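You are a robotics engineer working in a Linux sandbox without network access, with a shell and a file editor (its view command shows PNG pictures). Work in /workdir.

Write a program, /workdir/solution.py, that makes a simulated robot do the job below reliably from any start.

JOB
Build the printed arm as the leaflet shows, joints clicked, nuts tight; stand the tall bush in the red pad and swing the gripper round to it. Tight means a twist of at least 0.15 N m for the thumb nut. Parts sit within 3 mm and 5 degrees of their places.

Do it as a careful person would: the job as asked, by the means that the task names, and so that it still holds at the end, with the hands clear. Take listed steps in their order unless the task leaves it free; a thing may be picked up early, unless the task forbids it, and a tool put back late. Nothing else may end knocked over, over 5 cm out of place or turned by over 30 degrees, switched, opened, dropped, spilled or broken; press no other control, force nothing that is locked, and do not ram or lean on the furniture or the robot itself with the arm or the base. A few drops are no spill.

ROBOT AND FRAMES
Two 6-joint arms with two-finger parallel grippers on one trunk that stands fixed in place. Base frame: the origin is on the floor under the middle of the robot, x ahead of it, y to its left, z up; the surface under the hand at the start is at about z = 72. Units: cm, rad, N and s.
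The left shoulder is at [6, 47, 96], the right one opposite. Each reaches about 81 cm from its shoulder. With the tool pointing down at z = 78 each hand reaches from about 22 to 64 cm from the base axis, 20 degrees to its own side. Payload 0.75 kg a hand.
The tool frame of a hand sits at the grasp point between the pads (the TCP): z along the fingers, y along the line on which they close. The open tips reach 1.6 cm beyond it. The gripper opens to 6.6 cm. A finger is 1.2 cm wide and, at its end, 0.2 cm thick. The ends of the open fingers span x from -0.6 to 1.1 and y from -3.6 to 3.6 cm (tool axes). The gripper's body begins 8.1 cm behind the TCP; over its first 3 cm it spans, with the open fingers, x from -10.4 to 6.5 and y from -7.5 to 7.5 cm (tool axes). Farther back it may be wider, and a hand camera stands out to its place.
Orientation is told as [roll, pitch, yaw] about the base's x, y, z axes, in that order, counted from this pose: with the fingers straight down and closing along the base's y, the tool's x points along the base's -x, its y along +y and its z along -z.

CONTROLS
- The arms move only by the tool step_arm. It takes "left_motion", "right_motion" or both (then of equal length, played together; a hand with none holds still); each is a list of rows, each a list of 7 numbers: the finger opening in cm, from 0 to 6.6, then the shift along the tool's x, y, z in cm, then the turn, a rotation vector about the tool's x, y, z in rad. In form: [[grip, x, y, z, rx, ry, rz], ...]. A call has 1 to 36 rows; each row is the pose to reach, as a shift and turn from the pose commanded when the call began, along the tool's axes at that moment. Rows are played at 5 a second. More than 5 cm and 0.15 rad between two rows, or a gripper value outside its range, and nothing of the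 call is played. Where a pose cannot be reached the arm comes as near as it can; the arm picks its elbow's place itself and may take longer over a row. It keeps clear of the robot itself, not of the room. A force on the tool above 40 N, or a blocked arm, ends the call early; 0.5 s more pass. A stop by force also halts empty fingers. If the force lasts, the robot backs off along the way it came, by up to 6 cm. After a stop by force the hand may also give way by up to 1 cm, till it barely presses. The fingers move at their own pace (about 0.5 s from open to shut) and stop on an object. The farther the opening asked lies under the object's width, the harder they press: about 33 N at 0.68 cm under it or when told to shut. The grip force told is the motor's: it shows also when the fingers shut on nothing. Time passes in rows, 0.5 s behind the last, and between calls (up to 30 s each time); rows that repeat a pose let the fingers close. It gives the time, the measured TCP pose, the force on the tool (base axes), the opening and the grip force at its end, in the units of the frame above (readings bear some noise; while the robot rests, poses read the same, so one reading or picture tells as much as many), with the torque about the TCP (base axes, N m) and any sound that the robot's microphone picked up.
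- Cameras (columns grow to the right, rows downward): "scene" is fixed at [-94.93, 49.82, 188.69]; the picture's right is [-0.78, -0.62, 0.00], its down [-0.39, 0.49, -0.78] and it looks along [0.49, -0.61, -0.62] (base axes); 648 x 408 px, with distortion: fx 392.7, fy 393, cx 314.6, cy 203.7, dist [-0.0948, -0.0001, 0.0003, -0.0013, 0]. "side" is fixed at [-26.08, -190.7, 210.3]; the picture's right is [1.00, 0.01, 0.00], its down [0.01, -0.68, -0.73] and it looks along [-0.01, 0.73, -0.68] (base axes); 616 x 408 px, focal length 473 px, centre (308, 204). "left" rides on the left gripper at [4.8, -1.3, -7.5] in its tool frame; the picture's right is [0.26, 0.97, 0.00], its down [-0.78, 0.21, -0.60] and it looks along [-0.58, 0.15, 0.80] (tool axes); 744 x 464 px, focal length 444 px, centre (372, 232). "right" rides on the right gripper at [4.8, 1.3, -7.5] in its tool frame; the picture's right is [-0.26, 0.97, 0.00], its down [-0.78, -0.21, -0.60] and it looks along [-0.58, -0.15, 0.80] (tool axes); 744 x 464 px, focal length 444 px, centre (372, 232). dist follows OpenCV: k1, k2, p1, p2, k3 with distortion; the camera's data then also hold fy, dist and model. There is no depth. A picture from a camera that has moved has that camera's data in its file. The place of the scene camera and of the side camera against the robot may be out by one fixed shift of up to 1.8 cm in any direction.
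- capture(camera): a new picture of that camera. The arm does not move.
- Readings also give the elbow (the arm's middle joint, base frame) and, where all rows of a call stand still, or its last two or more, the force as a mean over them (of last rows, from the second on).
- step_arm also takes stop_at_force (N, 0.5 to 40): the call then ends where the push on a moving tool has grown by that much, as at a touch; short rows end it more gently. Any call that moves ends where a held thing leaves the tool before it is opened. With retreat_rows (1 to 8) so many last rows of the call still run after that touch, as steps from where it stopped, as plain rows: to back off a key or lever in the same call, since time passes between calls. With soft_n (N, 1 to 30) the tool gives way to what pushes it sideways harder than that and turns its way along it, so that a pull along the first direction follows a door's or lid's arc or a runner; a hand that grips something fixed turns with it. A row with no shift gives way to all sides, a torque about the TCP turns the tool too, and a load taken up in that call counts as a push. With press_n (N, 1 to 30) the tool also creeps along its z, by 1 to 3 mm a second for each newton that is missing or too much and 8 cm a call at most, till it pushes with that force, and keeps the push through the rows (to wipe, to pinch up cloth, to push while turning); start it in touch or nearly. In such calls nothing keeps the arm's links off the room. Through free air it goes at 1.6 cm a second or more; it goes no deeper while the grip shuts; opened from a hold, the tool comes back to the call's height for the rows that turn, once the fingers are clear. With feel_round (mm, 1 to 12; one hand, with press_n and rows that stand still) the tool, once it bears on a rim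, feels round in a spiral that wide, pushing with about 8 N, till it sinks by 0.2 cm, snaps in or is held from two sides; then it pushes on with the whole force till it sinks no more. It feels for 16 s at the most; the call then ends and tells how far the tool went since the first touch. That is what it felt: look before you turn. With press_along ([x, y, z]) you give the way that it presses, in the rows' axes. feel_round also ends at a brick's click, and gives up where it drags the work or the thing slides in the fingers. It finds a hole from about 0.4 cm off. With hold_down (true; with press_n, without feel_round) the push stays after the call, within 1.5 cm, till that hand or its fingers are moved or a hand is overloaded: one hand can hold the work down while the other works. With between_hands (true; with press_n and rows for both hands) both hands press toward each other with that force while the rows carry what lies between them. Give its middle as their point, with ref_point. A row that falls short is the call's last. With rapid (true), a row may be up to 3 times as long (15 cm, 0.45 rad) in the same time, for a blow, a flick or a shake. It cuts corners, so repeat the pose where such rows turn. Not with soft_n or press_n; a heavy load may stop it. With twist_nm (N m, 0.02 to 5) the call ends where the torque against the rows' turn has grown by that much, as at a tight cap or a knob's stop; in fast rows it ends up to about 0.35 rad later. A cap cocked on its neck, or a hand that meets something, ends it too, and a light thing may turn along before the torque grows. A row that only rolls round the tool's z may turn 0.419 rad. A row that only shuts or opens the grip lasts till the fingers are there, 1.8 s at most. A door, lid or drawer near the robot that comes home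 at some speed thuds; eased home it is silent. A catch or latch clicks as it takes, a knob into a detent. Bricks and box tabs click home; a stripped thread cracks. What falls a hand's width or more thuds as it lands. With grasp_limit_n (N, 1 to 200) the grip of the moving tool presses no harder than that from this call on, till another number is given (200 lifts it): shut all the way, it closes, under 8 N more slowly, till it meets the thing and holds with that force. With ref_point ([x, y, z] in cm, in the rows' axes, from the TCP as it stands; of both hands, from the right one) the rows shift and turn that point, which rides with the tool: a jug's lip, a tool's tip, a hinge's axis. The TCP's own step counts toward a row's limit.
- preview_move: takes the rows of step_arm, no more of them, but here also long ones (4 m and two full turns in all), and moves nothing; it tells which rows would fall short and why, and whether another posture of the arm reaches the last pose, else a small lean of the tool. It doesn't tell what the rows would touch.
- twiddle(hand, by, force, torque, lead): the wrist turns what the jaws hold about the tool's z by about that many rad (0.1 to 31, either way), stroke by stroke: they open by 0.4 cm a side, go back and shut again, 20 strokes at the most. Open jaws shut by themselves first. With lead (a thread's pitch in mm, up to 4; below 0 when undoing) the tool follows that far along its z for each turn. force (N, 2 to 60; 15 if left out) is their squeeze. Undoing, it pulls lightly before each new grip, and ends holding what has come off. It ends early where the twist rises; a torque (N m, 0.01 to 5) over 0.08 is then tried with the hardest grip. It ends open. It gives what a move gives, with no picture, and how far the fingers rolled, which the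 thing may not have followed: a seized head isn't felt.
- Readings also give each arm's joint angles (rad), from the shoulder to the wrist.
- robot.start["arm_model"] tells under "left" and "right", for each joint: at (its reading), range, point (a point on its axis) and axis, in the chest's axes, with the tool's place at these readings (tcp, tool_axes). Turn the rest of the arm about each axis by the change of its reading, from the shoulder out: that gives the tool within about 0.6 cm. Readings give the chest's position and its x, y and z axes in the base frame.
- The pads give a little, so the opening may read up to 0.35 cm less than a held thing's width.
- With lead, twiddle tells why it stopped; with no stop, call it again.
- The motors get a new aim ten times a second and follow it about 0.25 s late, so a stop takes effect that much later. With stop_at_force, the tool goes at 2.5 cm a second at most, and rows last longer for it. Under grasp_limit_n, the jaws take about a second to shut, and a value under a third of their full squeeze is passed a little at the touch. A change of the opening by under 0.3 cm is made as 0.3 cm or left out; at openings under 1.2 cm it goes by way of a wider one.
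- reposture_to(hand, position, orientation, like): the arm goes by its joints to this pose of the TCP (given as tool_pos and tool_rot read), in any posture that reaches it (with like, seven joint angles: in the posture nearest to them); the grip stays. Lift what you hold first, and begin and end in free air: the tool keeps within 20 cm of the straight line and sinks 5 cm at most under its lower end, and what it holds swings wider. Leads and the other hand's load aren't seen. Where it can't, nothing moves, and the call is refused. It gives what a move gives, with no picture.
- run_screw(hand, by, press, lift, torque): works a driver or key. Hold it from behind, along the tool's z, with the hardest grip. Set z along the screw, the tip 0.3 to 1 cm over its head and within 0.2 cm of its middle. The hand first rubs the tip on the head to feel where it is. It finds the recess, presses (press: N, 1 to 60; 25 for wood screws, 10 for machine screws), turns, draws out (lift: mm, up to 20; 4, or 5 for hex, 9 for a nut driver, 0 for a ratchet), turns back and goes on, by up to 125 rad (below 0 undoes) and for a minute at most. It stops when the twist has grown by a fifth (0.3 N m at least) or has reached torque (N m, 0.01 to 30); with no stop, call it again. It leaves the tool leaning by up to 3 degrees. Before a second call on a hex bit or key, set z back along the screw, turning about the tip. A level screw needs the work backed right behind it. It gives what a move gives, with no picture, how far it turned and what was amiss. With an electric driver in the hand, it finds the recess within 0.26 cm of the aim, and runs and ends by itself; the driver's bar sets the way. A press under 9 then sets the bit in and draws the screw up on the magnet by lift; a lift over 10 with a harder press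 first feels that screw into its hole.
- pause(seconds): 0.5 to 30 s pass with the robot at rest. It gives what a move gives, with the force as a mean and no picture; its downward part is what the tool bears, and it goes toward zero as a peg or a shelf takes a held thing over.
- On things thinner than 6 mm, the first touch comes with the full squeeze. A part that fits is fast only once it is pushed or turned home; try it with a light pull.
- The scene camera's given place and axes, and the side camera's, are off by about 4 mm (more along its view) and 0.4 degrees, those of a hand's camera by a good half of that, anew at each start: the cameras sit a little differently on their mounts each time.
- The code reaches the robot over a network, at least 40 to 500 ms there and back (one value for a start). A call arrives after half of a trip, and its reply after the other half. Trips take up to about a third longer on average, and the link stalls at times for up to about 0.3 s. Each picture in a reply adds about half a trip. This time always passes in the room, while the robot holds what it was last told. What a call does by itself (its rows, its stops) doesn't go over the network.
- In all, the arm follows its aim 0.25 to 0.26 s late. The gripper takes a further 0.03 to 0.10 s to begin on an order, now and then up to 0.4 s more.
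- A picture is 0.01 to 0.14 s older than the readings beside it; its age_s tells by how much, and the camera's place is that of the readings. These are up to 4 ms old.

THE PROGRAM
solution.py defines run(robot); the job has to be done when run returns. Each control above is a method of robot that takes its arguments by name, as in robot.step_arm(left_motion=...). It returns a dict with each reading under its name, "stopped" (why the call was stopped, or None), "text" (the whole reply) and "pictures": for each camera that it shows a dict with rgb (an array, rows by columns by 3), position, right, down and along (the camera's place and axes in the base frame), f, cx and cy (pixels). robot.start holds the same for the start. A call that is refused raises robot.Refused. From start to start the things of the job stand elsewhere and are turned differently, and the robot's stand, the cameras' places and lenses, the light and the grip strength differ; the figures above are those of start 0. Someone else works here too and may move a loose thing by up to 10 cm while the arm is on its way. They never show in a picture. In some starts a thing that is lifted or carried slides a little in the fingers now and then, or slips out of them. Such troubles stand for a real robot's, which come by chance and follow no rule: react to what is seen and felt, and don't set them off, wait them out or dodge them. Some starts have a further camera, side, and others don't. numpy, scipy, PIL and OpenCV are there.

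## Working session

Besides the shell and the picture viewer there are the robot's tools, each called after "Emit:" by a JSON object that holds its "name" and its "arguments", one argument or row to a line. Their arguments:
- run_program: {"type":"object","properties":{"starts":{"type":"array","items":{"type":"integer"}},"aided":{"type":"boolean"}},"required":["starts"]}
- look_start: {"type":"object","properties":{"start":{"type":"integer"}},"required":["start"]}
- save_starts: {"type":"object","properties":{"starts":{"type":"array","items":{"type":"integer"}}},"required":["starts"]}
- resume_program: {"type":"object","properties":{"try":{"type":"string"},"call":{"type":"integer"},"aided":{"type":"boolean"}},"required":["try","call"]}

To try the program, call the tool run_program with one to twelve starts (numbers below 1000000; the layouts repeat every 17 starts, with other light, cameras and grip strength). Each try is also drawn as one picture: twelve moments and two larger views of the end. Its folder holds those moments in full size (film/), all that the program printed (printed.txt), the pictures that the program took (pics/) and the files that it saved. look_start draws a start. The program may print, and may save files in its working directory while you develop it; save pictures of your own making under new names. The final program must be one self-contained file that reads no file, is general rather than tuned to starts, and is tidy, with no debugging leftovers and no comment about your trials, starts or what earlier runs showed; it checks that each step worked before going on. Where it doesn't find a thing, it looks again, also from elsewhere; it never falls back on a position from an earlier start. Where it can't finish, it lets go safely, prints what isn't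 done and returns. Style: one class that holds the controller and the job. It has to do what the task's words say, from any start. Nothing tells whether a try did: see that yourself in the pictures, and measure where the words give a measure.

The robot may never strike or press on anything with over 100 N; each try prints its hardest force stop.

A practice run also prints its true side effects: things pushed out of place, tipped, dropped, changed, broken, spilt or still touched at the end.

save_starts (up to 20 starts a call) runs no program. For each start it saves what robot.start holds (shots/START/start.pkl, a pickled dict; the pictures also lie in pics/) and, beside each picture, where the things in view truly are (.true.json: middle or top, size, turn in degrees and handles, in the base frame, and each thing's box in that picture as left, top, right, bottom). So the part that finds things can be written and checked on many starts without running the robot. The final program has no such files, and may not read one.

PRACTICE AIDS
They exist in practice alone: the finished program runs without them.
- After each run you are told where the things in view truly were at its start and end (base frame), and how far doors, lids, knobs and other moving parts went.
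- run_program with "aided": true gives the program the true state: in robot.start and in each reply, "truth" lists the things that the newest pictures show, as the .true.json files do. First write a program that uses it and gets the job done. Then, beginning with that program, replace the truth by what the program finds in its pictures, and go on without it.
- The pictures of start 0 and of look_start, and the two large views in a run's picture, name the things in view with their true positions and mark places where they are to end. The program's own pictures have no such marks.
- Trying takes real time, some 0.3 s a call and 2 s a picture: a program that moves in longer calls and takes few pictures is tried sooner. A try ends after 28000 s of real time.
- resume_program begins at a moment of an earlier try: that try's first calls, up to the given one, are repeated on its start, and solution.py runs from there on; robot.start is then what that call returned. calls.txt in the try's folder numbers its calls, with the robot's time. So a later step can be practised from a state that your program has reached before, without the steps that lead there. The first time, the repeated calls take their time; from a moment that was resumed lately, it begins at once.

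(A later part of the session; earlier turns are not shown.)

```bash
cd /workdir && cat src/p3.py
```

```text
class Setback(Exception):
    """A step went wrong in a way that another try may mend."""


class ArmBuilder:
    """The controller and the job.

    A node is a hand, a camera or a thing. Each but a hand has a pose in its parent's frame, and
    each has six places in the filter's state for the twist by which that pose is corrected.
    """

    def __init__(self, robot):
        self.robot = robot
        self.state, self.doubt = np.zeros(0), np.zeros((0, 0))
        self.nodes, self.arms, self.gone, self.snaps = {}, {}, {'hub'}, 0
        for hand, side in (("left", -1), ("right", 1)):
            shoulder = np.add(robot.start["chest position"], [6, -47 * side, 0])
            read, picture = tool_reading(robot.start, hand), robot.start["pictures"][hand]
            mount = inverse(read) @ frame(picture["right"], picture["down"], picture["along"], picture["position"])
            joints = backward(shoulder, read, joint_reading(robot.start, hand))
            self.arms[hand] = Record(shoulder=shoulder, mount=mount, joints=joints, aim=forward(shoulder, joints + DROOP),
                                     rest=DROOP, way=np.zeros(6),
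                                     grip=OPEN, width=0.0, opening=robot.start[hand + "_grip_width"], errors=self.widen(ARM_ERRORS),
                                     view=view_of(picture), calibrated=False)
            self.add(hand, None, HERE, WANDER)
            self.add(hand + " camera", hand, mount, MOUNT)

    # -------------------------------------------------------------- the estimate

    def widen(self, sigmas):
        self.state = np.r_[self.state, np.zeros(len(sigmas))]
        self.doubt = block_diag(self.doubt, np.diag(np.square(sigmas)))
        return slice(len(self.state) - len(sigmas), len(self.state))

    def add(self, name, parent, local, sigmas, kind=None):
        self.nodes[name] = Record(parent=parent, local=local, slot=self.widen(sigmas), kind=kind, score=0.0, lost=False)

    def things(self):
        return [name for name, node in self.nodes.items() if node.kind and not node.lost]

    def root(self, name):
        return name if self.nodes[name].parent in (None, "table") else self.root(self.nodes[name].parent)

    def bend(self, hand, joints):
        """By how much the joints truly stand off their readings."""
        arm = self.arms[hand]
        errors = self.state[arm.errors]
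        return errors[:6] + errors[6:] * levers(arm.shoulder, joints)

    def joints(self, hand):
        return self.arms[hand].joints + self.bend(hand, self.arms[hand].joints)

    def pose(self, name):
        if name == "table":
            return shift(z=TABLE)
        node = self.nodes[name]
        base = self.pose(node.parent) if node.parent else forward(self.arms[name].shoulder, self.joints(name))
        return base @ node.local @ pose_of(self.state[node.slot])

    def rates(self, name):
        """The twist of a node in the base frame for a change of each place of the state."""
        if name == "table":
            return np.zeros((6, len(self.state)))
        node = self.nodes[name]
        rates = self.rates(node.parent or "table")
        rates[:, node.slot] = adjoint(self.pose(name))
        if not node.parent:
            arm = self.arms[name]
            columns = jacobian(arm.shoulder, self.joints(name))
            rates[:, arm.errors] = np.c_[columns, columns * levers(arm.shoulder, arm.joints)]
        return rates

    def between(self, base, name):
        return inverse(self.pose(base)) @ self.pose(name)

    def link(self, base, name):
        """Like rates, for a node's pose against another's, in its own axes."""
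        return adjoint(inverse(self.pose(name))) @ (self.rates(name) - self.rates(base))

    def doubt_between(self, base, name):
        link = self.link(base, name)
        return link @ self.doubt @ link.T

    def learn(self, base, name, pose, info, pull=0.0):
        """Takes in that a node lies at about this pose in another's frame."""
        before = self.state.copy()
        for _ in range(3):
            link, miss = self.link(base, name), twist_of(inverse(pose) @ self.between(base, name))
            gain = self.doubt @ link.T @ inverse(np.eye(6) + info @ link @ self.doubt @ link.T)
            self.state = before + gain @ (pull - info @ (miss + link @ (before - self.state)))
            if norm(miss[:3]) < 0.3 and norm(miss[3:]) < 0.02:
                break
        self.doubt -= gain @ info @ link @ self.doubt
        self.doubt = (self.doubt + self.doubt.T) / 2

    def loosen(self, name, sigmas, point=(0, 0, 0)):
        """Takes in that a node may have shifted, and turned about a point of it."""
        slot, axes = self.nodes[name].slot, adjoint(shift(*point))
        self.doubt[slot, slot] += axes * np.square(sigmas) @ axes.T

    def attach(self, name, parent):
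        """From now on a thing moves with another parent."""
        node, link, local = self.nodes[name], self.link(parent, name), self.between(parent, name)
        self.doubt[node.slot] = link @ self.doubt
        self.doubt[:, node.slot] = self.doubt @ link.T
        node.parent, node.local, self.state[node.slot] = parent, local, 0

    def put(self, name, parent, local, sigmas):
        """Starts a thing's estimate anew."""
        node = self.nodes[name]
        node.parent, node.local, node.lost = parent, local, False
        self.state[node.slot] = self.doubt[node.slot] = self.doubt[:, node.slot] = 0
        self.loosen(name, sigmas)

    def moved(self, hand, read, like):
        """Takes in a new reading of a tool's pose; what the model of the arm misses changes as it travels."""
        arm, slot = self.arms[hand], self.nodes[hand].slot
        joints = backward(arm.shoulder, read, like)
        kept = np.exp(-norm((joints - arm.joints) * TRAVEL))
        arm.joints = joints
        self.state[slot] *= kept
        self.doubt[slot] *= kept
        self.doubt[:, slot] *= kept
        self.loosen(hand, WANDER * np.sqrt(1 - kept ** 2))

    # -------------------------------------------------------------- looking

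    def arm_bodies(self, hand, tool=None):
        """The jaws, the palm and the forearm of a hand, as it stands or at another pose."""
        arm = self.arms[hand]
        tool, joints = (self.pose(hand), self.joints(hand)) if tool is None else (tool, backward(arm.shoulder, tool))
        return [(jaws(round(arm.opening, 1)), tool), (palm(hand), tool), (LINK, chain(arm.shoulder, joints)[3][0])]

    def snap(self, hand):
        """A new picture, with a mask of what no arm covers."""
        view, arm = view_of(self.listen(self.robot.capture(camera=hand))["pictures"][hand]), self.arms[hand]
        self.moved(hand, view.told @ inverse(arm.mount), arm.joints)
        view.hand, view.camera, arm.view = hand, hand + " camera", view
        view.free = ~grown(silhouette(view, jaws(round(arm.opening, 1)), self.between(view.camera, hand)), 6)
        return view

    def shown(self, view, body, pose, others, most=420):
        """The edges of a body that show; its pose and the others' count in the camera's frame."""
        edges = outline_from(body, inverse(pose)[:3, 3], most)
        points = carry(pose, edges[:, :3])
        keep = within(view, project(view, points), 6) & (points[:, 2] > 2)
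        for other, place, margin in others:
            if keep.any():
                back = inverse(place)
                keep[keep] = ~hides(other, carry(back, points[keep]), back[:3, 3], margin)
        return edges[keep]

    def blockers(self, camera, hand, without=None):
        """All that may hide something from a hand's camera at a pose, in the camera's frame."""
        bodies = [(self.nodes[name].kind.body, self.pose(name), 0.0) for name in self.things() if name != without]
        bodies += [(body, pose, 0.15) for body, pose in self.arm_bodies(OTHER[hand])]
        own = jaws(round(self.arms[hand].opening, 1)), self.between(hand + " camera", hand), 0.06
        return [own] + [(body, inverse(camera) @ pose, margin) for body, pose, margin in bodies]

    def track(self, view, name, slack_=0.0, start=HERE):
        """Fits a thing to a picture, from where it is thought to be."""
        body, camera = self.nodes[name].kind.body, self.pose(view.camera)
        others = self.blockers(camera, view.hand, name)
        result = fit(view, inverse(camera) @ self.pose(name) @ start, lambda pose: self.shown(view, body, pose, others),
                     self.doubt_between(view.camera, name) + np.diag(np.square(slack_) * np.ones(6)))
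        if result:
            result.whole = len(result.edges) / max(1, len(outline_from(body, inverse(result.pose)[:3, 3], 420)))
        return result

    def study(self, view, first=()):
        """Learns from all things that a picture shows; gives the score of each that should show."""
        ranges = {name: carry(self.between(view.camera, name), self.nodes[name].kind.body.centre) for name in self.things()}
        sizes = {name: self.nodes[name].kind.body.radius / norm(at) for name, at in ranges.items()}
        ahead = [name for name, at in ranges.items() if norm(at) < 45 and unit(at)[2] + sizes[name] > 0.7 and name != "leaflet"]
        scores = {}
        for name in sorted(ahead, key=lambda name: (name not in first, -sizes[name])):
            result = self.track(view, name)
            if result:
                scores[name] = result.score
                least = 0.22 if result.scatter < 3 and not self.loose(name) else 0.75 * self.nodes[name].kind.score
                if result.score > least and result.surprise < 6 and (len(result.edges) > 45 or result.scatter < 3):
                    self.learn(view.camera, name, result.pose, result.info, result.pull)
                elif self.loose(name) and len(result.edges) > 60 and result.whole > 0.7:
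                    self.nodes[name].lost = True
                self.report(view, name, result)
        return scores

    def borne(self, name):
        """Whether a thing turns with the hub."""
        return name == "hub" or name in self.nodes and self.borne(self.nodes[name].parent)

    def hub_angle(self):
        return twist_of(inverse(HUB_START) @ self.between("stand", "hub"))[5]

    def swivel(self, angle, sigma):
        """Takes in that the hub has turned by about an angle."""
        angle = np.clip(angle, min(0, -HUB_RANGE - self.hub_angle()), max(0, -self.hub_angle()))
        self.nodes["hub"].local = self.nodes["hub"].local @ turn(angle * Z)
        self.loosen("hub", [0, 0, 0, 0, 0, sigma])

    def find_hub(self, view):
        """Where what the hub bears fits a picture badly, tries the hub at its other angles."""
        names = [name for name in self.things() if self.borne(name) and not self.nodes[name].kind.round]
        hub, before = self.nodes["hub"], self.nodes["hub"].local

        def merit(angle):
            hub.local = before @ turn(angle * Z)
            results = [self.track(view, name, [0.05, 0.05, 0.02, 0.002, 0.002, 0.03]) for name in names]
            hub.local = before
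            results = [result for result in results if result]
            return sum(result.score * len(result.edges) for result in results) / (60 + sum(len(result.edges) for result in results))

        here = merit(0)
        if here < GOOD:
            best, angle = max((merit(angle), angle) for angle in np.arange(0, -HUB_RANGE, -0.1) - self.hub_angle())
            if best > max(GOOD, 1.3 * here):
                self.swivel(angle, 0.06)

    def loose(self, name):
        return self.nodes[name].parent == "table" and name not in ("stand", "leaflet")

    def look(self, hand, first=()):
        return self.study(self.snap(hand), first)

    def report(self, view, name, result):
        pass

    def calibrate(self, view):
        """Learns how the camera sits on its hand from the edges of the jaws."""
        body = jaws(round(self.arms[view.hand].opening, 2))
        result = fit(view, self.between(view.camera, view.hand), lambda pose: self.shown(view, body, pose, []),
                     self.doubt_between(view.camera, view.hand))
        if result and result.score > GOOD:
            self.learn(view.camera, view.hand, result.pose, result.info, result.pull)
            self.arms[view.hand].calibrated = True
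        self.report(view, view.hand, result)

    def search(self, view, wanted):
        """Looks in a picture for things that are wanted, and enters those that it finds."""
        camera = self.pose(view.camera)
        others = self.blockers(camera, view.hand)
        view.unclaimed = np.ones_like(view.free)
        for body, pose, margin in others:
            mask = view.free if margin else view.unclaimed
            mask &= ~grown(silhouette(view, body, pose), 4)
        axes = adjoint(inverse(camera)) @ self.rates(view.camera)
        found = []
        for kind in dict.fromkeys(map(kind_of, wanted)):
            sort = KINDS[kind]
            for rest in sort.rests:
                for pose in guesses(view, camera, sort, rest):
                    back = adjoint(inverse(pose)) @ axes
                    flat = adjoint(inverse(rest)) * np.multiply(ON_TABLE, [1, 1, 1, 1, 1, 0.01 if sort.round else 1])
                    flat[:, 5] *= min(1, 5 * sort.step / sort.body.radius)
                    doubt = anchored(back @ self.doubt @ back.T + flat @ flat.T, pose, sort.spot, sort.step)
                    result = fit(view, pose, lambda at: self.shown(view, sort.body, at, others), doubt)
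                    if result:
                        found.append((kind, rest, result))
        for kind, rest, result in sorted(found, key=lambda entry: -entry[2].score):
            sort = KINDS[kind]
            names = [name for name in wanted if kind_of(name) == kind and name not in self.things()]
            result.sighted, result.inside, result.ring = stands_out(view, sort, result.pose)
            result.place = camera @ result.pose
            result.taken = bool(names and result.score > sort.score and result.inside > sort.filled and result.ring > sort.bare and result.sighted > sort.sighted
                                and self.vacant(sort.body, camera @ result.pose))
            self.report(view, kind + "?", result)
            if result.taken:
                self.enter(view, names[0], rest, result)
                camera = self.pose(view.camera)
                view.unclaimed &= ~grown(silhouette(view, sort.body, result.pose), 4)

    def vacant(self, body, pose):
        middle = carry(pose, body.pieces[0].mean(0))
        return all(distance(self.nodes[name].kind.body, carry(inverse(self.pose(name)), middle)) > 0.3 for name in self.things())

    def enter(self, view, name, rest, result):
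        """Takes a thing that was found on the table into the estimate."""
        sort = KINDS[kind_of(name)]
        pose = self.between("table", view.camera) @ result.pose @ inverse(rest)
        local = shift(*pose[:2, 3]) @ turn(bearing(pose[:3, 0]) * Z) @ rest
        if name not in self.nodes:
            self.add(name, "table", local, np.zeros(6), sort)
        self.put(name, "table", local, np.zeros(6))
        flat = adjoint(inverse(rest)) * np.multiply(ON_TABLE, [4, 4, 1, 1, 1, 0.01 if sort.round else 1])
        self.doubt[self.nodes[name].slot, self.nodes[name].slot] = flat @ flat.T
        if name != "leaflet":
            self.learn(view.camera, name, result.pose, result.info, result.pull)
        if name == "stand":
            self.add("hub", "stand", HUB_START, [0.02, 0.02, 0.02, 0.002, 0.002, 0.03], KINDS["hub"])
```

```bash
cd /workdir && cat src/p4.py
```

```text
    # -------------------------------------------------------------- moving

    def listen(self, reply):
        self.snaps += any(sound in reply["text"] for sound in ("snap", "click"))
        return reply

    def take(self, reply):
        for hand, arm in self.arms.items():
            self.moved(hand, tool_reading(reply, hand), joint_reading(reply, hand))
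            arm.opening = max(0.0, reply[hand + "_grip_width"])
        return self.listen(reply)

    def lead(self, hand):
        """How far the command of each joint lies ahead of its reading."""
        arm = self.arms[hand]
        return backward(arm.shoulder, arm.aim, arm.joints) - arm.joints

    def play(self, hand, poses, grip=None, touching=False, **options):
        """Commands the tool through poses.

        way tells to which side of its friction each joint is loaded, and rest is the lead of its
        command that would hold it in the middle.
        """
        arm = self.arms[hand]
        grips = np.broadcast_to(arm.grip if grip is None else grip, len(poses))
        rows = [[float(g), *map(float, twist_of(inverse(arm.aim) @ pose))] for g, pose in zip(grips, poses)]
        for step in np.diff(along(arm.shoulder, [arm.aim, *poses], arm.joints), axis=0):
            arm.way = np.clip(arm.way + step / FRICTION, -1, 1)
        reply = self.take(self.robot.step_arm(**{hand + "_motion": rows}, **options))
        arm.grip, arm.aim = grips[-1], poses[-1]
        astray = norm(tool_reading(reply, hand)[:3, 3] - arm.aim[:3, 3]) > 6 and not touching and not reply["stopped"]
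        if reply["stopped"] or astray:
            arm.aim, arm.rest, arm.way = tool_reading(reply, hand), DROOP, np.clip(-DROOP / FRICTION, -1, 1)
        elif not touching:
            arm.rest = np.clip(self.lead(hand) - arm.way * FRICTION, DROOP - 0.035, DROOP + 0.035)
        for name in self.held(hand):
            if "left the tool" in reply["text"] or arm.opening < max(arm.width - 0.6, 0.15):
                self.attach(name, "table")
                self.nodes[name].lost = self.nodes[name].fallen = True
                raise Setback(f"the {kind_of(name)} slipped out of the {hand} hand")
        if astray:
            raise Setback(f"the {hand} arm didn't get where it was sent")
        return reply

    def follow(self, hand, corners, pace=1.0, grip=None, **options):
        """Commands the joints along straight lines through corners, starting and ending gently."""
        arm = self.arms[hand]
        path = densify([backward(arm.shoulder, arm.aim, arm.joints), *corners], 0.02)
        poses = chain(arm.shoulder, path)[-1]
        steps = np.array([twist_of(step) for step in inverse(poses[:-1]) @ poses[1:]])
        cost = np.max([norm(steps[:, :3], axis=1) / 4, norm(steps[:, 3:], axis=1) / 0.125,
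                       np.abs(np.diff(path, axis=0)).max(1) / 0.2], 0)
        cost = np.r_[0, np.cumsum(cost + 1e-9)] / pace
        count = int(cost[-1] + min(2, 3 * cost[-1])) + 1
        speeds = np.minimum(np.minimum(np.arange(count) + 1, count - np.arange(count)), 3)
        marks = cost[-1] * np.cumsum(speeds) / speeds.sum()
        poses = chain(arm.shoulder, np.array([np.interp(marks, cost, angles) for angles in path.T]).T)[-1]
        if grip is not None and grip != arm.grip:
            poses = np.r_[[arm.aim], poses]
        for part in np.array_split(poses, 1 + (len(poses) - 1) // 35):
            reply = self.play(hand, part, grip, **options)
            if reply["stopped"]:
                break
        return reply

    def reading_for(self, hand, joints):
        return joints - self.bend(hand, joints - self.bend(hand, joints))

    def obstacles(self, skip=()):
        """The things that no hand holds."""
        names = [name for name in self.things() if name not in skip and self.root(name) not in self.arms]
        return [(PLATFORM, HERE)] + [(self.nodes[name].kind.body, self.pose(name)) for name in names]

    def held(self, hand):
        return [name for name in self.things() if self.nodes[name].parent == hand]

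    def load(self, hand):
        """What a hand holds, with its pose in the tool's frame."""
        return [(self.nodes[name].kind.body, self.between(hand, name)) for name in self.held(hand)]

    def room(self, hand, joints, obstacles, opening=None, load=(), enough=2.5):
        """For a stack of true joint angles, the arm's least distance from the table and from obstacles."""
        frames = chain(self.arms[hand].shoulder, joints)
        opening = self.arms[hand].opening if opening is None else opening
        parts = [(jaws(round(opening, 1)), frames[-1], 0.0), (palm(hand), frames[-1], 0.6), (LINK, frames[3], 1.0)]
        room = np.full(len(frames[0]), enough)
        for body, poses, spare in parts + [(body, frames[-1] @ held, 0.0) for body, held in load]:
            room = np.minimum(room, carry(poses, body.corners)[..., 2].min(1) - TABLE - spare)
            middles = carry(poses, [body.centre])[:, 0]
            for other, place in obstacles:
                if norm(middles - carry(place, other.centre), axis=1).min() < body.radius + other.radius + enough:
                    room = np.minimum(room, gaps(body, inverse(place) @ poses, other, enough + spare) - spare)
        return room

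    def other_arm(self, hand):
        other = OTHER[hand]
        return self.arm_bodies(other) + [(body, self.pose(other) @ held) for body, held in self.load(other)]

    def route(self, hand, goal, opening):
        """Corners of a free way to true joint angles, or None."""
        shoulder, start = self.arms[hand].shoulder, self.joints(hand)
        obstacles, load = self.obstacles() + self.other_arm(hand), self.load(hand)
        ends = [forward(shoulder, joints) for joints in (start, goal)]
        least = self.room(hand, np.array([start, goal]), obstacles, opening, load)

        @lru_cache(maxsize=None)
        def free(first, last, slope):
            path = densify([first, last], 0.04)
            places = chain(shoulder, path)[-1][:, :3, 3]
            needed = [room - 0.2 + slope * norm(places - end[:3, 3], axis=1) for room, end in zip(least, ends)]
            return np.all(self.room(hand, path, obstacles, opening, load) >= np.minimum(np.min(needed, 0), 11 * slope))

        def exits(pose, joints, slope):
            away = [shift(z=rise) @ pose @ shift(z=-back) for rise, back in ((0, 7), (7, 0), (8, 8), (16, 5), (24, 12), (12, 18))]
            away += [shift(*6 * unit(np.array(way))) @ pose for way in product((-1, 0, 1), (-1, 0, 1), (0.2, 1)) if slope < 0.2]
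            return [joints] + [q for q in (backward(shoulder, pose, joints) for pose in away) if slack(q) > 0]

        high = [[], [backward(shoulder, parked(hand))], [(start + goal) / 2 + [0, -0.45, 0.1, 0, 0, 0]]]
        for slope in (0.2, 0.12, 0.06):
            ways = [[start, a, *via, b, goal] for a in exits(ends[0], start, slope) for b in exits(ends[1], goal, slope) for via in high]
            for way in sorted(ways, key=lambda way: norm(np.diff(way, axis=0) * TRAVEL, axis=1).sum()):
                legs = list(zip(map(tuple, way), map(tuple, way[1:])))
                if all(free(*leg, slope) for leg in (legs[0], legs[-1], *legs[1:-1])):
                    return way[1:]

    def make_way(self, hand, poses):
        """Parks the other arm if it is near any of these poses."""
        joints = np.array([backward(self.arms[hand].shoulder, pose) for pose in poses])
        others = self.other_arm(hand)
        if np.any(self.room(hand, joints, others, OPEN, enough=4) < self.room(hand, joints, [], OPEN, enough=4)):
            self.travel(OTHER[hand], parked(OTHER[hand]), insist=False)

    def travel(self, hand, pose, grip=None, insist=True):
        """Goes to a pose by a free way; arrives within a centimetre or so."""
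        arm = self.arms[hand]
        goal, opening = backward(arm.shoulder, pose), arm.opening if grip is None else max(grip, arm.opening)
        way = self.route(hand, goal, opening)
        if way is None and insist:
            self.travel(OTHER[hand], parked(OTHER[hand]), insist=False)
            way = self.route(hand, goal, opening)
        if way is None:
            raise Setback(f"no free way for the {hand} arm")
        last = [corner for corner in [self.joints(hand), *way] if norm(corner - goal) > 1e-6][-1:] or [goal]
        corners = [self.reading_for(hand, corner) + DROOP for corner in way]
        corners[-1] = corners[-1] + FRICTION * np.clip((goal - last[0]) / 0.02, -1, 1)
        if self.follow(hand, corners, grip=grip)["stopped"]:
            raise Setback(f"the {hand} arm was stopped on its way")
        arm.aim = blend(arm.aim, forward(arm.shoulder, arm.joints + DROOP + arm.way * FRICTION), 0.4)
        arm.rest = self.lead(hand) - arm.way * FRICTION

    def facing(self, hand, point, distance_, axes, row=120):
        """The tool's pose, with these axes, from which a point shows in a row of the picture."""
        ray = carry(self.nodes[hand + " camera"].local, distance_ * unit(np.array([0, (row - 232) / 444, 1])))
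        return shift(*(point - carry(axes, ray))) @ axes

    def stride(self, hand, steps, pace, grip=None, push=None, **options):
        """Turns the joints by steps, with the command of each ahead by its friction.

        push is a force and its point, for a tool that bears on something on its way.
        """
        arm, corners = self.arms[hand], []
        at, way = arm.joints + arm.rest, arm.way
        for step in steps:
            step = step * ((step * way > 0) | (np.abs(step) > 0.0008))
            way = np.where(step != 0, np.sign(step), way)
            lead = way * FRICTION + (self.strain(hand, at + self.bend(hand, at), *push) if push else 0)
            corners += [at + lead, at + step + lead]
            at = at + step
        return self.follow(hand, corners + [at] * bool(push), pace, grip, touching=bool(push), **options)

    def strain(self, hand, joints, force, point):
        """The lead of each joint's command that makes the tool push with a force at a point."""
        return jacobian(self.arms[hand].shoulder, joints).T @ np.r_[force, np.cross(point, force)] / STIFFNESS

    def glide(self, hand, pose, pace=0.4, grip=None, **options):
        """Goes straight to a nearby pose."""
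        now, joints = self.pose(hand), self.joints(hand)
        miss = twist_of(inverse(now) @ pose)
        count = 1 + int(norm(miss[:3]) / 1.5 + norm(miss[3:]) / 0.15)
        path = along(self.arms[hand].shoulder, [blend(now, pose, n / count) for n in range(count + 1)], joints)
        return self.stride(hand, np.diff(path, axis=0), pace, grip, **options)

    def nudge(self, hand, pose, point):
        """A small step toward a pose, most exact at a point; shoulder and elbow aren't reversed for a trifle."""
        arm, at, weights = self.arms[hand], shift(*point), np.array([1, 1, 1, 7, 7, 7])
        miss = np.r_[weights * twist_of(inverse(at) @ pose @ inverse(self.pose(hand)) @ at), np.zeros(6)]
        rates = np.r_[weights[:, None] * (adjoint(inverse(at)) @ jacobian(arm.shoulder, self.joints(hand))), 2 * np.eye(6)]
        stiff = np.sign(arm.way) * [0, 1, 1, 0, 0, 0]
        step = lsq_linear(rates, miss, (np.where(stiff > 0, 0, -1), np.where(stiff < 0, 0, 1)))
        if step.cost > 0.03:
            step = lsq_linear(rates, miss)
        return self.stride(hand, [step.x], 0.2)

    def advance(self, hand, goal, point, axis, till=0.0, patience=4):
        """Steps along an axis that ends at a goal of the tool, till so far from it; False where it stalls.

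        The point, in the tool's frame, is the one to keep on the line.
        """
        arm, stalls, nearest = self.arms[hand], 0, np.inf
        for _ in range(40):
            miss = carry(goal, point) - carry(self.pose(hand), point)
            left, stalls = miss @ axis, stalls + 1
            if left < nearest - 0.08:
                stalls, nearest, rest = 0, left, arm.rest
            self.trace(hand, left, miss - left * axis)
            if left < till + 0.06 or stalls >= patience:
                break
            wanted = max(till, left - 0.3) * axis + 0.3 * (miss - left * axis)
            if self.nudge(hand, shift(*-wanted) @ goal, carry(self.pose(hand), point))["stopped"]:
                return False
        arm.rest = rest
        return left < till + 0.06

    def trace(self, *values):
        pass

    def grip(self, hand, opening):
        return self.play(hand, [self.arms[hand].aim] * 2, opening)

    def bear(self, hand, pose, force, point, pace=0.15, **options):
        """Aims for a pose while the tool, which touches something at a point, pushes on it with a force."""
        arm, joints = self.arms[hand], self.joints(hand)
        goal, lead = arm.joints + backward(arm.shoulder, pose, joints) - joints, self.strain(hand, joints, force, point)
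        return self.follow(hand, [goal + arm.rest + lead + np.clip(lead, -FRICTION, FRICTION)], pace, touching=True, **options)
```

```bash
cd /workdir && cat src/p5.py
```

```text
    # -------------------------------------------------------------- finding things

    def missing(self):
        return [name for name in NAMES if name not in self.things() and name not in self.gone]

    def scan(self, view):
        """Tracks what a picture shows, and searches it for what is missing."""
        if not self.arms[view.hand].calibrated:
            self.calibrate(view)
        self.study(view, ["stand"])
        if "stand" not in self.nodes:
            self.search(view, ["stand"])
        if "stand" in self.nodes and self.missing():
            self.search(view, self.missing())

    def survey(self, wanted, thorough=False):
        """Looks over the table till the wanted things are found, each round from other sides."""
        for lap, swing in enumerate((0, 0.5, -0.4)):
            for hand, side in (("right", -1), ("left", 1)):
                for x, y, azimuth, tilt in SURVEY:
                    if not set(wanted) & set(self.missing()) and (lap or not thorough):
                        return
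                    pose = self.facing(hand, np.array([x, side * y, TABLE]), 36, pointing(-side * (azimuth + swing), tilt))
                    if self.ease(hand, [pose])[0] < np.inf:
                        self.travel(hand, pose, OPEN)
                        self.scan(self.snap(hand))
                self.travel(hand, parked(hand))
        if set(wanted) & set(self.missing()):
            raise RuntimeError("not found: " + ", ".join(sorted(set(wanted) & set(self.missing()))))

    # -------------------------------------------------------------- planning

    def ease(self, hand, poses, opening=OPEN, obstacles=None, least=1.5, spare=0.0):
        """A cost for each pose of the tool; infinite where it is out of reach, without the least room,
        or without so much bend to spare in elbow and wrist."""
        shoulder, obstacles = self.arms[hand].shoulder, self.obstacles() if obstacles is None else obstacles
        poses, bend = np.array(poses), self.bend(hand, STRETCHED)
        reached = norm(carry(poses, [-HAND * Z])[:, 0] - shoulder, axis=1) < UPPER_ARM + FOREARM
        joints, costs = np.zeros((len(poses), 6)), np.full(len(poses), np.inf)
        for n in np.flatnonzero(reached):
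            joints[n] = backward(shoulder, poses[n])
            reading = joints[n] - bend
            if slack(reading) > 0.02 and slack(reading - spare * BENDS) > 0:
                costs[n] = 0.25 / (slack(reading) + 0.1)
        good = np.flatnonzero(costs < np.inf)
        if len(good):
            room = self.room(hand, joints[good], obstacles, opening)
            costs[good] += np.where(room > least, 0.6 / np.maximum(room, 0.01), np.inf)
        return costs

    def ease_at_work(self, hand, tools, opening, obstacles, away):
        """Like ease, for a hand whose fingertips have to come very near things; away are the poses that it comes from."""
        costs = np.zeros(len(tools))
        for weight, poses, least in ((0.2, tools, 0.05), (0.8, tools @ shift(z=-1.3), 0.3), (0.3, away, 0.3)):
            good = costs < np.inf
            if good.any():
                costs[good] += weight * self.ease(hand, poses[good], opening, obstacles, least)
        return costs

    def pick_costs(self, hand, name, poses, which=None):
        """The cost of gripping a thing that lies at each of some poses, in each way or in some."""
        grasps, poses = grasps_of(kind_of(name)), np.array(poses)
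        grasps = grasps if which is None else [grasps[n] for n in which]
        obstacles, costs = self.obstacles([name]), np.zeros((len(poses), len(grasps)))
        for opening in {grasp.opening for grasp in grasps}:
            alike = [n for n, grasp in enumerate(grasps) if grasp.opening == opening]
            tools = (poses[:, None] @ np.array([grasps[n].pose for n in alike])).reshape(-1, 4, 4)
            costs[:, alike] = self.ease_at_work(hand, tools, opening, obstacles, tools @ shift(z=-APPROACH)).reshape(len(poses), -1)
        return costs + [0.5 * grasp.cost + 0.1 * grasp.roll for grasp in grasps]

    def seat_costs(self, hand, name, seat, free):
        """For each way to hold a thing, the least cost of seating it, and the seat's turn for that."""
        grasps, turns = grasps_of(kind_of(name)), twins(kind_of(name))
        obstacles, up = self.obstacles([name]), seat[:3, 2]
        costs = np.zeros((len(grasps), len(turns)))
        for width in {grasp.width for grasp in grasps}:
            which = [n for n, grasp in enumerate(grasps) if grasp.width == width]
            tools = np.array([seat @ twin @ grasps[n].pose for n in which for twin in turns])
            _, first, again = np.unique(tools.round(3) + 0.0, axis=0, return_index=True, return_inverse=True)
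            cost = self.ease_at_work(hand, tools[first], width + 0.4, obstacles, shift(*(free + HOVER) * up) @ tools[first])
            costs[which] = cost[again.ravel()].reshape(len(which), -1)
        costs += np.array([np.inf if grasp.cost >= 3 else grasp.cost + 0.3 * grasp.roll for grasp in grasps])[:, None]
        return costs.min(1), [turns[n] for n in costs.argmin(1)]

    def outlook(self, hand, name, others):
        """A pose from which a hand's camera best tells how a thing stands to others."""
        poses = {thing: self.pose(thing) for thing in (name, *others)}
        point = poses[name][:3, 3]
        radial = bearing(point - self.arms[hand].shoulder)
        tools = np.array([self.facing(hand, point, reach, pointing(radial + swing, tilt, roll), 190)
                          for swing in np.linspace(-1.5, 1.5, 11) for reach in (16, 22)
                          for tilt, roll in ((0.15, 0), (0.5, 0), (0.85, 0), (1.0, PI), (1.45, PI))])
        costs = self.ease(hand, tools, least=2.2)
        good = np.flatnonzero(costs < np.inf)
        joints = np.array([backward(self.arms[hand].shoulder, tools[n]) for n in good]).reshape(-1, 6)
        good = good[self.room(hand, joints, self.other_arm(hand), OPEN, enough=4.5) > 4] if len(good) else good
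        prior = inverse(self.doubt_between(others[0], name) + 1e-8 * np.eye(6))
        view, best = self.arms[hand].view, (np.inf, None)
        for n in good:
            camera, infos = tools[n] @ self.nodes[hand + " camera"].local, []
            for thing, pose in poses.items():
                seen = inverse(camera) @ pose
                edges = self.shown(view, self.nodes[thing].kind.body, seen, self.blockers(camera, hand, thing), 120)
                axes = adjoint(inverse(pose) @ poses[name])
                info = information(seen, edges, edge_terms(view, seen, edges)[2], 0.5)[0] if len(edges) > 12 else 0 * prior
                infos.append(axes.T @ info @ axes + np.eye(6))
            doubt = inverse(0.3 * prior + inverse(inverse(infos[0]) + inverse(sum(infos[1:]))))
            cost = np.sqrt(np.diag(doubt) @ [1, 1, 0.3, 2, 2, 4]) + 0.004 * costs[n]
            best = min(best, (cost, n), key=lambda entry: entry[0])
        return None if best[1] is None else tools[best[1]]

    # -------------------------------------------------------------- taking things up

    def confirm(self, hand, name):
        """Whether a thing is seen where it was; a thing that looks much alike both ways round is tried both ways."""
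        view, node = self.snap(hand), self.nodes[name]
        if kind_of(name) in ("foot", "column", "bracket"):
            results = [self.track(view, name, [0.1, 0.1, 0, 0, 0, 0.03], start) for start in (HERE, turn(PI * Z))]
            if all(results) and results[1].score > results[0].score + 0.01:
                self.put(name, "table", self.between("table", name) @ turn(PI * Z), ON_TABLE / [5, 5, 1, 1, 1, 5])
        score = self.study(view, [name]).get(name, 0)
        if score < 0.8 * node.kind.score:
            node.lost = True
            self.search(view, self.missing())
            return False
        return True

    def close_on(self, hand, name, grasp):
        """From in front of a thing, moves in and shuts the jaws on it."""
        arm = self.arms[hand]
        self.glide(hand, self.pose(name) @ grasp.pose @ shift(z=-1.6), grip=grasp.opening)
        if self.look(hand, [name]).get(name, 1) < 0.2 and self.loose(name) or self.nodes[name].lost:
            self.nodes[name].lost = True
            raise Setback(f"the {kind_of(name)} is gone from its place")
        tool = self.pose(name) @ grasp.pose
        self.advance(hand, tool, PINCH, tool[:3, 2], patience=2)
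        self.grip(hand, 0)
        if abs(arm.opening - grasp.width + 0.15) > 0.4:
            self.grip(hand, grasp.opening)
            self.glide(hand, self.pose(hand) @ shift(z=-APPROACH))
            self.loosen(name, ON_TABLE / [4, 4, 1, 1, 1, 2])
            raise Setback(f"the jaws missed the {kind_of(name)}")

    def hold(self, hand, name, grasp):
        """Takes in that a thing is now held in a grasp."""
        self.arms[hand].width, self.nodes[name].score = self.arms[hand].opening, 0.0
        self.attach(name, hand)
        pinch = grasp.pose @ shift(*PINCH)
        self.shake(name, pinch, [0.08, 0.3, 0.08, 0.05, 0.04, 0.05])
        rows = adjoint(inverse(pinch))[[1, 3, 5]] / [[0.04], [0.02], [0.02]]
        self.learn(hand, name, inverse(grasp.pose), rows.T @ rows)

    def pick(self, hand, name, grasp):
        tool = self.pose(name) @ grasp.pose
        self.make_way(hand, [tool, tool @ shift(z=-APPROACH)])
        self.travel(hand, tool @ shift(z=-APPROACH), OPEN)
        if not self.confirm(hand, name) or norm(self.pose(name) @ grasp.pose - tool) > 1.5:
            raise Setback(f"the {kind_of(name)} has been moved")
        self.close_on(hand, name, grasp)
        self.hold(hand, name, grasp)
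        self.glide(hand, shift(z=3) @ self.pose(hand))
        self.check_hold(hand, name)

    def take_over(self, hand, name, grasp, pose):
        """Has the other hand bring a thing to a pose in the air, and takes it from there."""
        giver = OTHER[hand]
        self.travel(hand, parked(hand), OPEN)
        self.travel(giver, pose @ self.between(name, giver))
        self.check_hold(giver, name)
        self.travel(hand, self.pose(name) @ grasp.pose @ shift(z=-APPROACH), insist=False)
        self.look(hand, [name])
        self.close_on(hand, name, grasp)
        self.hold(hand, name, grasp)
        self.grip(giver, min(OPEN, self.arms[giver].opening + 1.4))
        self.glide(giver, self.pose(giver) @ shift(z=-APPROACH))
        self.check_hold(hand, name)
        self.look(giver, [name])

    def shake(self, name, pinch, sigmas):
        """Takes in that a held thing may have shifted; pinch is the frame of the grip in the thing's."""
        slot, axes = self.nodes[name].slot, adjoint(pinch)
        self.doubt[slot, slot] += axes * np.square(sigmas) @ axes.T

    def check_hold(self, hand, name):
        """Looks where a held thing sits in the jaws now."""
        view, node, pinch = self.snap(hand), self.nodes[name], self.between(name, hand) @ shift(*PINCH)
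        self.shake(name, pinch, [0.03, 0.01, 0.03, 0.004, 0.015, 0.004])
        result = self.track(view, name)
        if result and result.score < max(0.85 * node.score, 0.75 * node.kind.score):
            self.shake(name, pinch, [0.25, 0.02, 0.25, 0.02, 0.12, 0.02])
        node.score = self.study(view, [name]).get(name, 0)
```

```bash
cd /workdir && sed -n 1,260p src/p6.py
```

```text
    # -------------------------------------------------------------- putting things in place

    def miss(self, task):
        """The twist from a seat to its thing."""
        return twist_of(inverse(task.seat) @ self.between(task.parent, task.name))

    def tool_for(self, task, height):
        """The tool's pose that brings a held thing to a height above its seat."""
        return self.pose(task.parent) @ task.seat @ shift(z=height) @ self.between(task.name, task.hand)

    def watch(self, task, hands=None):
        """Looks with the cameras that attend a task; gives the best score of its thing."""
        best = 0
        for hand in hands or task.eyes:
            view = self.snap(hand)
            if self.borne(task.parent):
                self.find_hub(view)
            best = max(best, self.study(view, [task.parent, task.name]).get(task.name, 0))
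        return best

    def post(self, task, name, *others):
        """Brings the other hand's camera to where it best sees how a thing stands to others."""
        pose = self.outlook(OTHER[task.hand], name, others)
        task.eyes = [task.hand]
        if pose is not None:
            self.travel(OTHER[task.hand], pose, OPEN, insist=False)
            task.eyes.append(OTHER[task.hand])
            self.watch(task, task.eyes[1:])

    def lower(self, task, height, patience=4, aside=(0, 0, 0)):
        axis = -(self.pose(task.parent) @ task.seat)[:3, 2]
        goal = shift(*aside) @ self.tool_for(task, 0)
        return self.advance(task.hand, goal, self.between(task.hand, task.name)[:3, 3], axis, height, patience)

    def upstream(self, task):
        """A small shift against the way in which the soft waist lets a blocked thing slide aside."""
        seat = self.pose(task.parent) @ task.seat
        soft = unit(np.cross(Z, seat[:3, 3] - self.arms[task.hand].shoulder))
        share = -soft @ seat[:3, 2]
        return 0.2 * share * (soft + share * seat[:3, 2])

    def jostle(self, task, amount=1.0):
        """Takes in that a touch may have turned the hub and shifted a thing in the jaws."""
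        self.swivel(0, 0.02 * amount)
        if self.nodes[task.name].parent == task.hand:
            pinch = self.between(task.name, task.hand) @ shift(*PINCH)
            self.shake(task.name, pinch, amount * np.array([0.05, 0.02, 0.05, 0.01, 0.03, 0.01]))

    def press(self, task, most, force=2):
        """Pushes a held thing toward its seat, harder each time that it stalls; a level push leans the hub on its stop."""
        way = -(self.pose(task.parent) @ task.seat)[:3, 2]
        if abs(way[2]) < 0.5:
            lever = np.cross(Z, (self.pose(task.name) - self.pose("hub"))[:3, 3])
            way = way + lever / (lever @ lever)
        for _ in range(30):
            height = self.miss(task)[2]
            reply = self.bear(task.hand, self.tool_for(task, height - 0.3), force * way, self.pose(task.name)[:3, 3])
            self.trace2(task, "bear %d" % force, reply)
            if height - self.miss(task)[2] < 0.06:
                force += 3 if force < 5 else 5
            if force > most or self.snaps or reply["stopped"]:
                break
        self.bear(task.hand, self.pose(task.hand), 0 * Z, self.pose(task.name)[:3, 3], 0.3)
        self.jostle(task)
        self.watch(task)
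        self.trace2(task, "looked")

    def regrip(self, task):
        """Takes a thing that sits on its pegs anew, as the jaws may have slid down it."""
        hand = task.hand
        self.attach(task.name, task.parent)
        self.grip(hand, min(OPEN, self.arms[hand].opening + 0.8))
        self.loosen(task.name, [0.03, 0.03, 0.05, 0.02, 0.02, 0.02])
        self.glide(hand, self.pose(hand) @ shift(z=-1.5))
        self.close_on(hand, task.name, task.grasp)
        self.hold(hand, task.name, task.grasp)
        self.watch(task)
        self.trace2(task, "regripped")

    def slide_in(self, task, height, way):
        """Gets a held thing into a gap with sharp edges: sets it down short of the gap, leaning
        forward, and slides it till its leading edge is caught and the rest follows."""
        seat = self.pose(task.parent) @ task.seat
        leaning = Record(**vars(task))
        if self.miss(task)[2] < height + 0.3:
            self.glide(task.hand, self.tool_for(task, height + 0.6))
        leaning.seat = shift(*task.seat[:3, 3] + height * Z - 0.17 * way) @ turn(0.07 * np.cross(Z, way)) @ shift(z=-height)
        self.lower(leaning, height + 0.45)
        self.watch(task)
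        self.trace2(task, "leaning")
        self.lower(leaning, height - 0.2, patience=2)
        leaning.seat = shift(*0.25 * way) @ leaning.seat
        for force in np.arange(0, 6, 0.6):
            miss = self.miss(task)
            self.trace2(task, "slide %.1f" % force)
            if miss[2] < height - 0.35 or miss[:3] @ way > 0.3:
                break
            self.bear(task.hand, self.tool_for(leaning, miss[2] - 0.3), seat[:3, :3] @ (force * way - 3 * Z), self.pose(task.name)[:3, 3])
        self.jostle(task)
        self.watch(task)
        self.trace2(task, "looked")
        self.bear(task.hand, self.pose(task.hand), 0 * Z, self.pose(task.name)[:3, 3], 0.3)
        return self.miss(task)[2] < height - 0.25

    def trace2(self, *values):
        pass

    def bring(self, task):
        """Carries a held thing to just above its seat."""
        hover = self.tool_for(task, task.free + HOVER)
        self.make_way(task.hand, [hover, self.tool_for(task, 0)])
        self.travel(task.hand, hover)
        self.check_hold(task.hand, task.name)

    def insert(self, task):
        """Carries a held thing to its seat and pushes it home; False if it doesn't get there."""
        self.bring(task)
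        if self.borne(self.nodes[task.parent].parent):
            self.loosen(task.parent, [0.04, 0.04, 0.04, 0.006, 0.006, 0.006], task.seat[:3, 3])
        self.post(task, task.name, task.parent)
        self.snaps, home = 0, THREAD * ("nut" in task.kind)
        for attempt in range(8):
            self.lower(task, task.free + 0.7)
            self.watch(task)
            if attempt or np.diag(self.doubt_between(task.parent, task.name))[:2].max() > 0.07 ** 2:
                self.post(task, task.name, task.parent)
            self.trace2(task, "above")
            if all(any(self.slide_in(task, *ledge) for _ in range(4)) for ledge in task.ledges):
                self.lower(task, 0.3 if task.ledges else max(home + 0.1, task.free - 0.5), 3, self.upstream(task))
                self.trace2(task, "lowered")
                self.press(task, min(10, task.push))
            for again in range(2 * (task.push == SNAP)):
                if not self.snaps and self.miss(task)[2] < task.free - 0.35:
                    if again:
                        self.regrip(task)
                    self.press(task, SNAP, 10)
            if self.snaps if task.push == SNAP else self.miss(task)[2] < home + (0.12 if home else 0.3):
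                return True
            self.glide(task.hand, self.tool_for(task, task.free + 1.3))
        return False

    def upright(self, name):
        """A thing's pose in the table's frame, if it came to rest there."""
        pose = self.between("table", name)
        return shift(*pose[:2, 3]) @ turn(bearing(pose[:3, 0]) * Z) @ self.nodes[name].kind.rests[0]

    def release(self, task):
        """Lets go of a thing at its seat and draws the hand back."""
        hand = task.hand
        self.attach(task.name, task.parent)
        self.nodes[task.name].seat = task.seat
        self.grip(hand, min(OPEN, self.arms[hand].opening + 0.6))
        self.loosen(task.name, [0.05, 0.05, 0.1, 0.02, 0.02, 0.02])
        if task.parent == "table":
            self.loosen(task.name, [0.1, 0.1, 0.2, 0.1, 0.1, 0.03])
            self.learn("table", task.name, self.upright(task.name), np.diag([0, 0, 1, 1, 1, 0] / ON_TABLE ** 2))
        self.glide(hand, self.pose(hand) @ shift(z=-4))
        score = self.watch(task)
        self.trace2(task, "released")
        self.trace2(task, "score %.2f" % score)

    # -------------------------------------------------------------- nuts

    def strokes_for(self, name, point):
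        """The hand, its tilt and the azimuths with which a nut at a point gets the longest stroke."""
        obstacles, ways = self.obstacles([name]), []
        for hand, tilt in product(self.arms, np.radians([22, 30, 38, 46, 54])):
            azimuths = bearing(point - self.arms[hand].shoulder) + np.radians(np.arange(72, -73, -6))
            costs = self.ease(hand, [pinching(point, azimuth, tilt) for azimuth in azimuths], NUT_OPENING, obstacles, least=0.27, spare=0.12)
            for span in np.split(np.arange(len(costs)), np.flatnonzero(costs == np.inf)):
                span = span[costs[span] < np.inf]
                ways.append((len(span) - 6 * tilt, hand, tilt, azimuths[span]))
        _, hand, tilt, azimuths = max(ways, key=lambda way: way[0])
        if len(azimuths) < 5:
            raise RuntimeError(f"no room to turn the {name}")
        return hand, tilt, azimuths

    def sweep(self, hand, poses, rest, force=None, pace=1.0, grip=None):
        """Turns the tool through poses, with the joints' friction allowed for; gives the torque against that."""
        joints, point = self.joints(hand), carry(poses[0], PINCH)
        path = list(along(self.arms[hand].shoulder, poses, joints))
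        corners = [self.reading_for(hand, angles) + rest + FRICTION * np.clip((angles - before) / 0.01, -1, 1)
                   + (0 if force is None else self.strain(hand, angles, force, point)) for before, angles in zip([joints] + path, path)]
        reply = self.follow(hand, corners, pace, grip, touching=force is not None, rapid=pace > 1)
        return np.dot(reply[hand + "_moment"], poses[-1][:3, 2]) / poses[-1][2, 2]

    def stroke(self, task, path, rest, stage, lean):
        """Turns a gripped nut along a path, stage by stage, while the hand leans the hub on its stop.

        Gives the twist after each stage, the poses that were gone through, and the angle about the
        hub's axis by which the hand was carried off, if that ended the stroke.
        """
        hand, twists = task.hand, []
        lever = np.cross(Z, (self.pose(task.name) - self.pose("hub"))[:3, 3])
        lean, start = lean * lever / (lever @ lever) - Z, carry(self.pose(hand), PINCH)
        for end in range(stage, len(path), stage):
            twists.append(self.sweep(hand, path[end - stage:end + 1], rest, lean, 1.8))
            slid = carry(self.pose(hand), PINCH) - start
            if norm(slid[:2]) > DRAG:
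                break
        self.arms[hand].rest = rest
        self.bear(hand, self.pose(hand), 0 * Z, self.pose(task.name)[:3, 3], 1.0)
        self.trace2(task, "end %s slid %s" % (np.round(twists, 2), (10 * slid).round(1)))
        return twists, end, slid @ lever / (lever @ lever) * (norm(slid[:2]) > DRAG)

    def steady(self, hand, poses):
        """Has a hand hold the column, clear of the poses that the other will go through; gives its grip."""
        others = [body for pose in thin(np.array(poses), 6) for body in self.arm_bodies(OTHER[hand], pose)]
        grips = self.column_grips(hand)
        for grip in grips:
            grip.cost += 6 / max(0.01, self.room(hand, backward(self.arms[hand].shoulder, grip.tool)[None], others, 4.0, enough=4)[0])
        grip = min(grips, key=lambda grip: grip.cost, default=None)
        if grip and grip.cost < 10:
            self.take_column(grip)
            return grip

    def tighten(self, task):
        """Turns a nut down till two strokes running meet the twist of a tight nut, or well past its seat."""
        name, node = task.name, self.nodes[task.name]
        hand, tilt, azimuths = self.strokes_for(name, (self.pose(task.parent) @ task.seat)[:3, 3])
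        arm, astray, free, firm, beyond = self.arms[hand], True, [], 0, 0.0
        task.hand, task.eyes = hand, [hand]
        self.put(name, task.parent, task.seat @ shift(z=self.miss(task)[2]), [0.02, 0.02, 0.05, 0.01, 0.01, 0.01])

        def poses():
            return [pinching(self.pose(name)[:3, 3], azimuth, tilt) for azimuth in azimuths]

        self.trace2(task, "strokes %s %.0f %s" % (hand, np.degrees(tilt), np.degrees(azimuths[[0, -1]])))
        self.make_way(hand, poses())
        helper = self.steady(OTHER[hand], poses()) if task.parent == "bracket" else None
        lean = 0 if helper else LEAN
        for count in range(int(30 * PI / np.ptp(azimuths))):
            if astray:
                self.travel(hand, shift(z=2.5) @ poses()[0], NUT_OPENING, insist=not helper)
                self.watch(task)
                self.advance(hand, poses()[0], PINCH, -Z)
                rest = arm.rest
            elif count % 4 == 0 or free:
                self.watch(task)
            height, end = self.miss(task)[2], 0
            self.grip(hand, 0)
            if abs(arm.opening - 2.07) < 0.2:
                staged = bool(free) or height < 0.17
                twists, end, carried = self.stroke(task, poses(), rest, *((3, lean) if staged else (len(azimuths) - 1, lean / 3)))
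                if staged and len(free) < 3:
                    free.append(np.mean(twists))
                hard = carried < 0 or carried and helper or staged and np.mean(twists) > np.mean(free) + TWIST
                firm = firm + 1 if hard and height < 0.08 else 0
                sunk = PITCH * (azimuths[0] - azimuths[end]) / 2 / PI
                beyond = beyond + sunk if height < 0.04 else 0
                node.local = node.local @ shift(z=-np.clip(height, 0, sunk))
                self.loosen(name, [0, 0, 0.01, 0, 0, 0])
                if staged:
                    self.grip(hand, NUT_OPENING)
                if carried and not helper:
                    self.swivel(carried, 0.4 * carried)
                    self.watch(task)
            else:
                self.swivel(0, 0.1)
```

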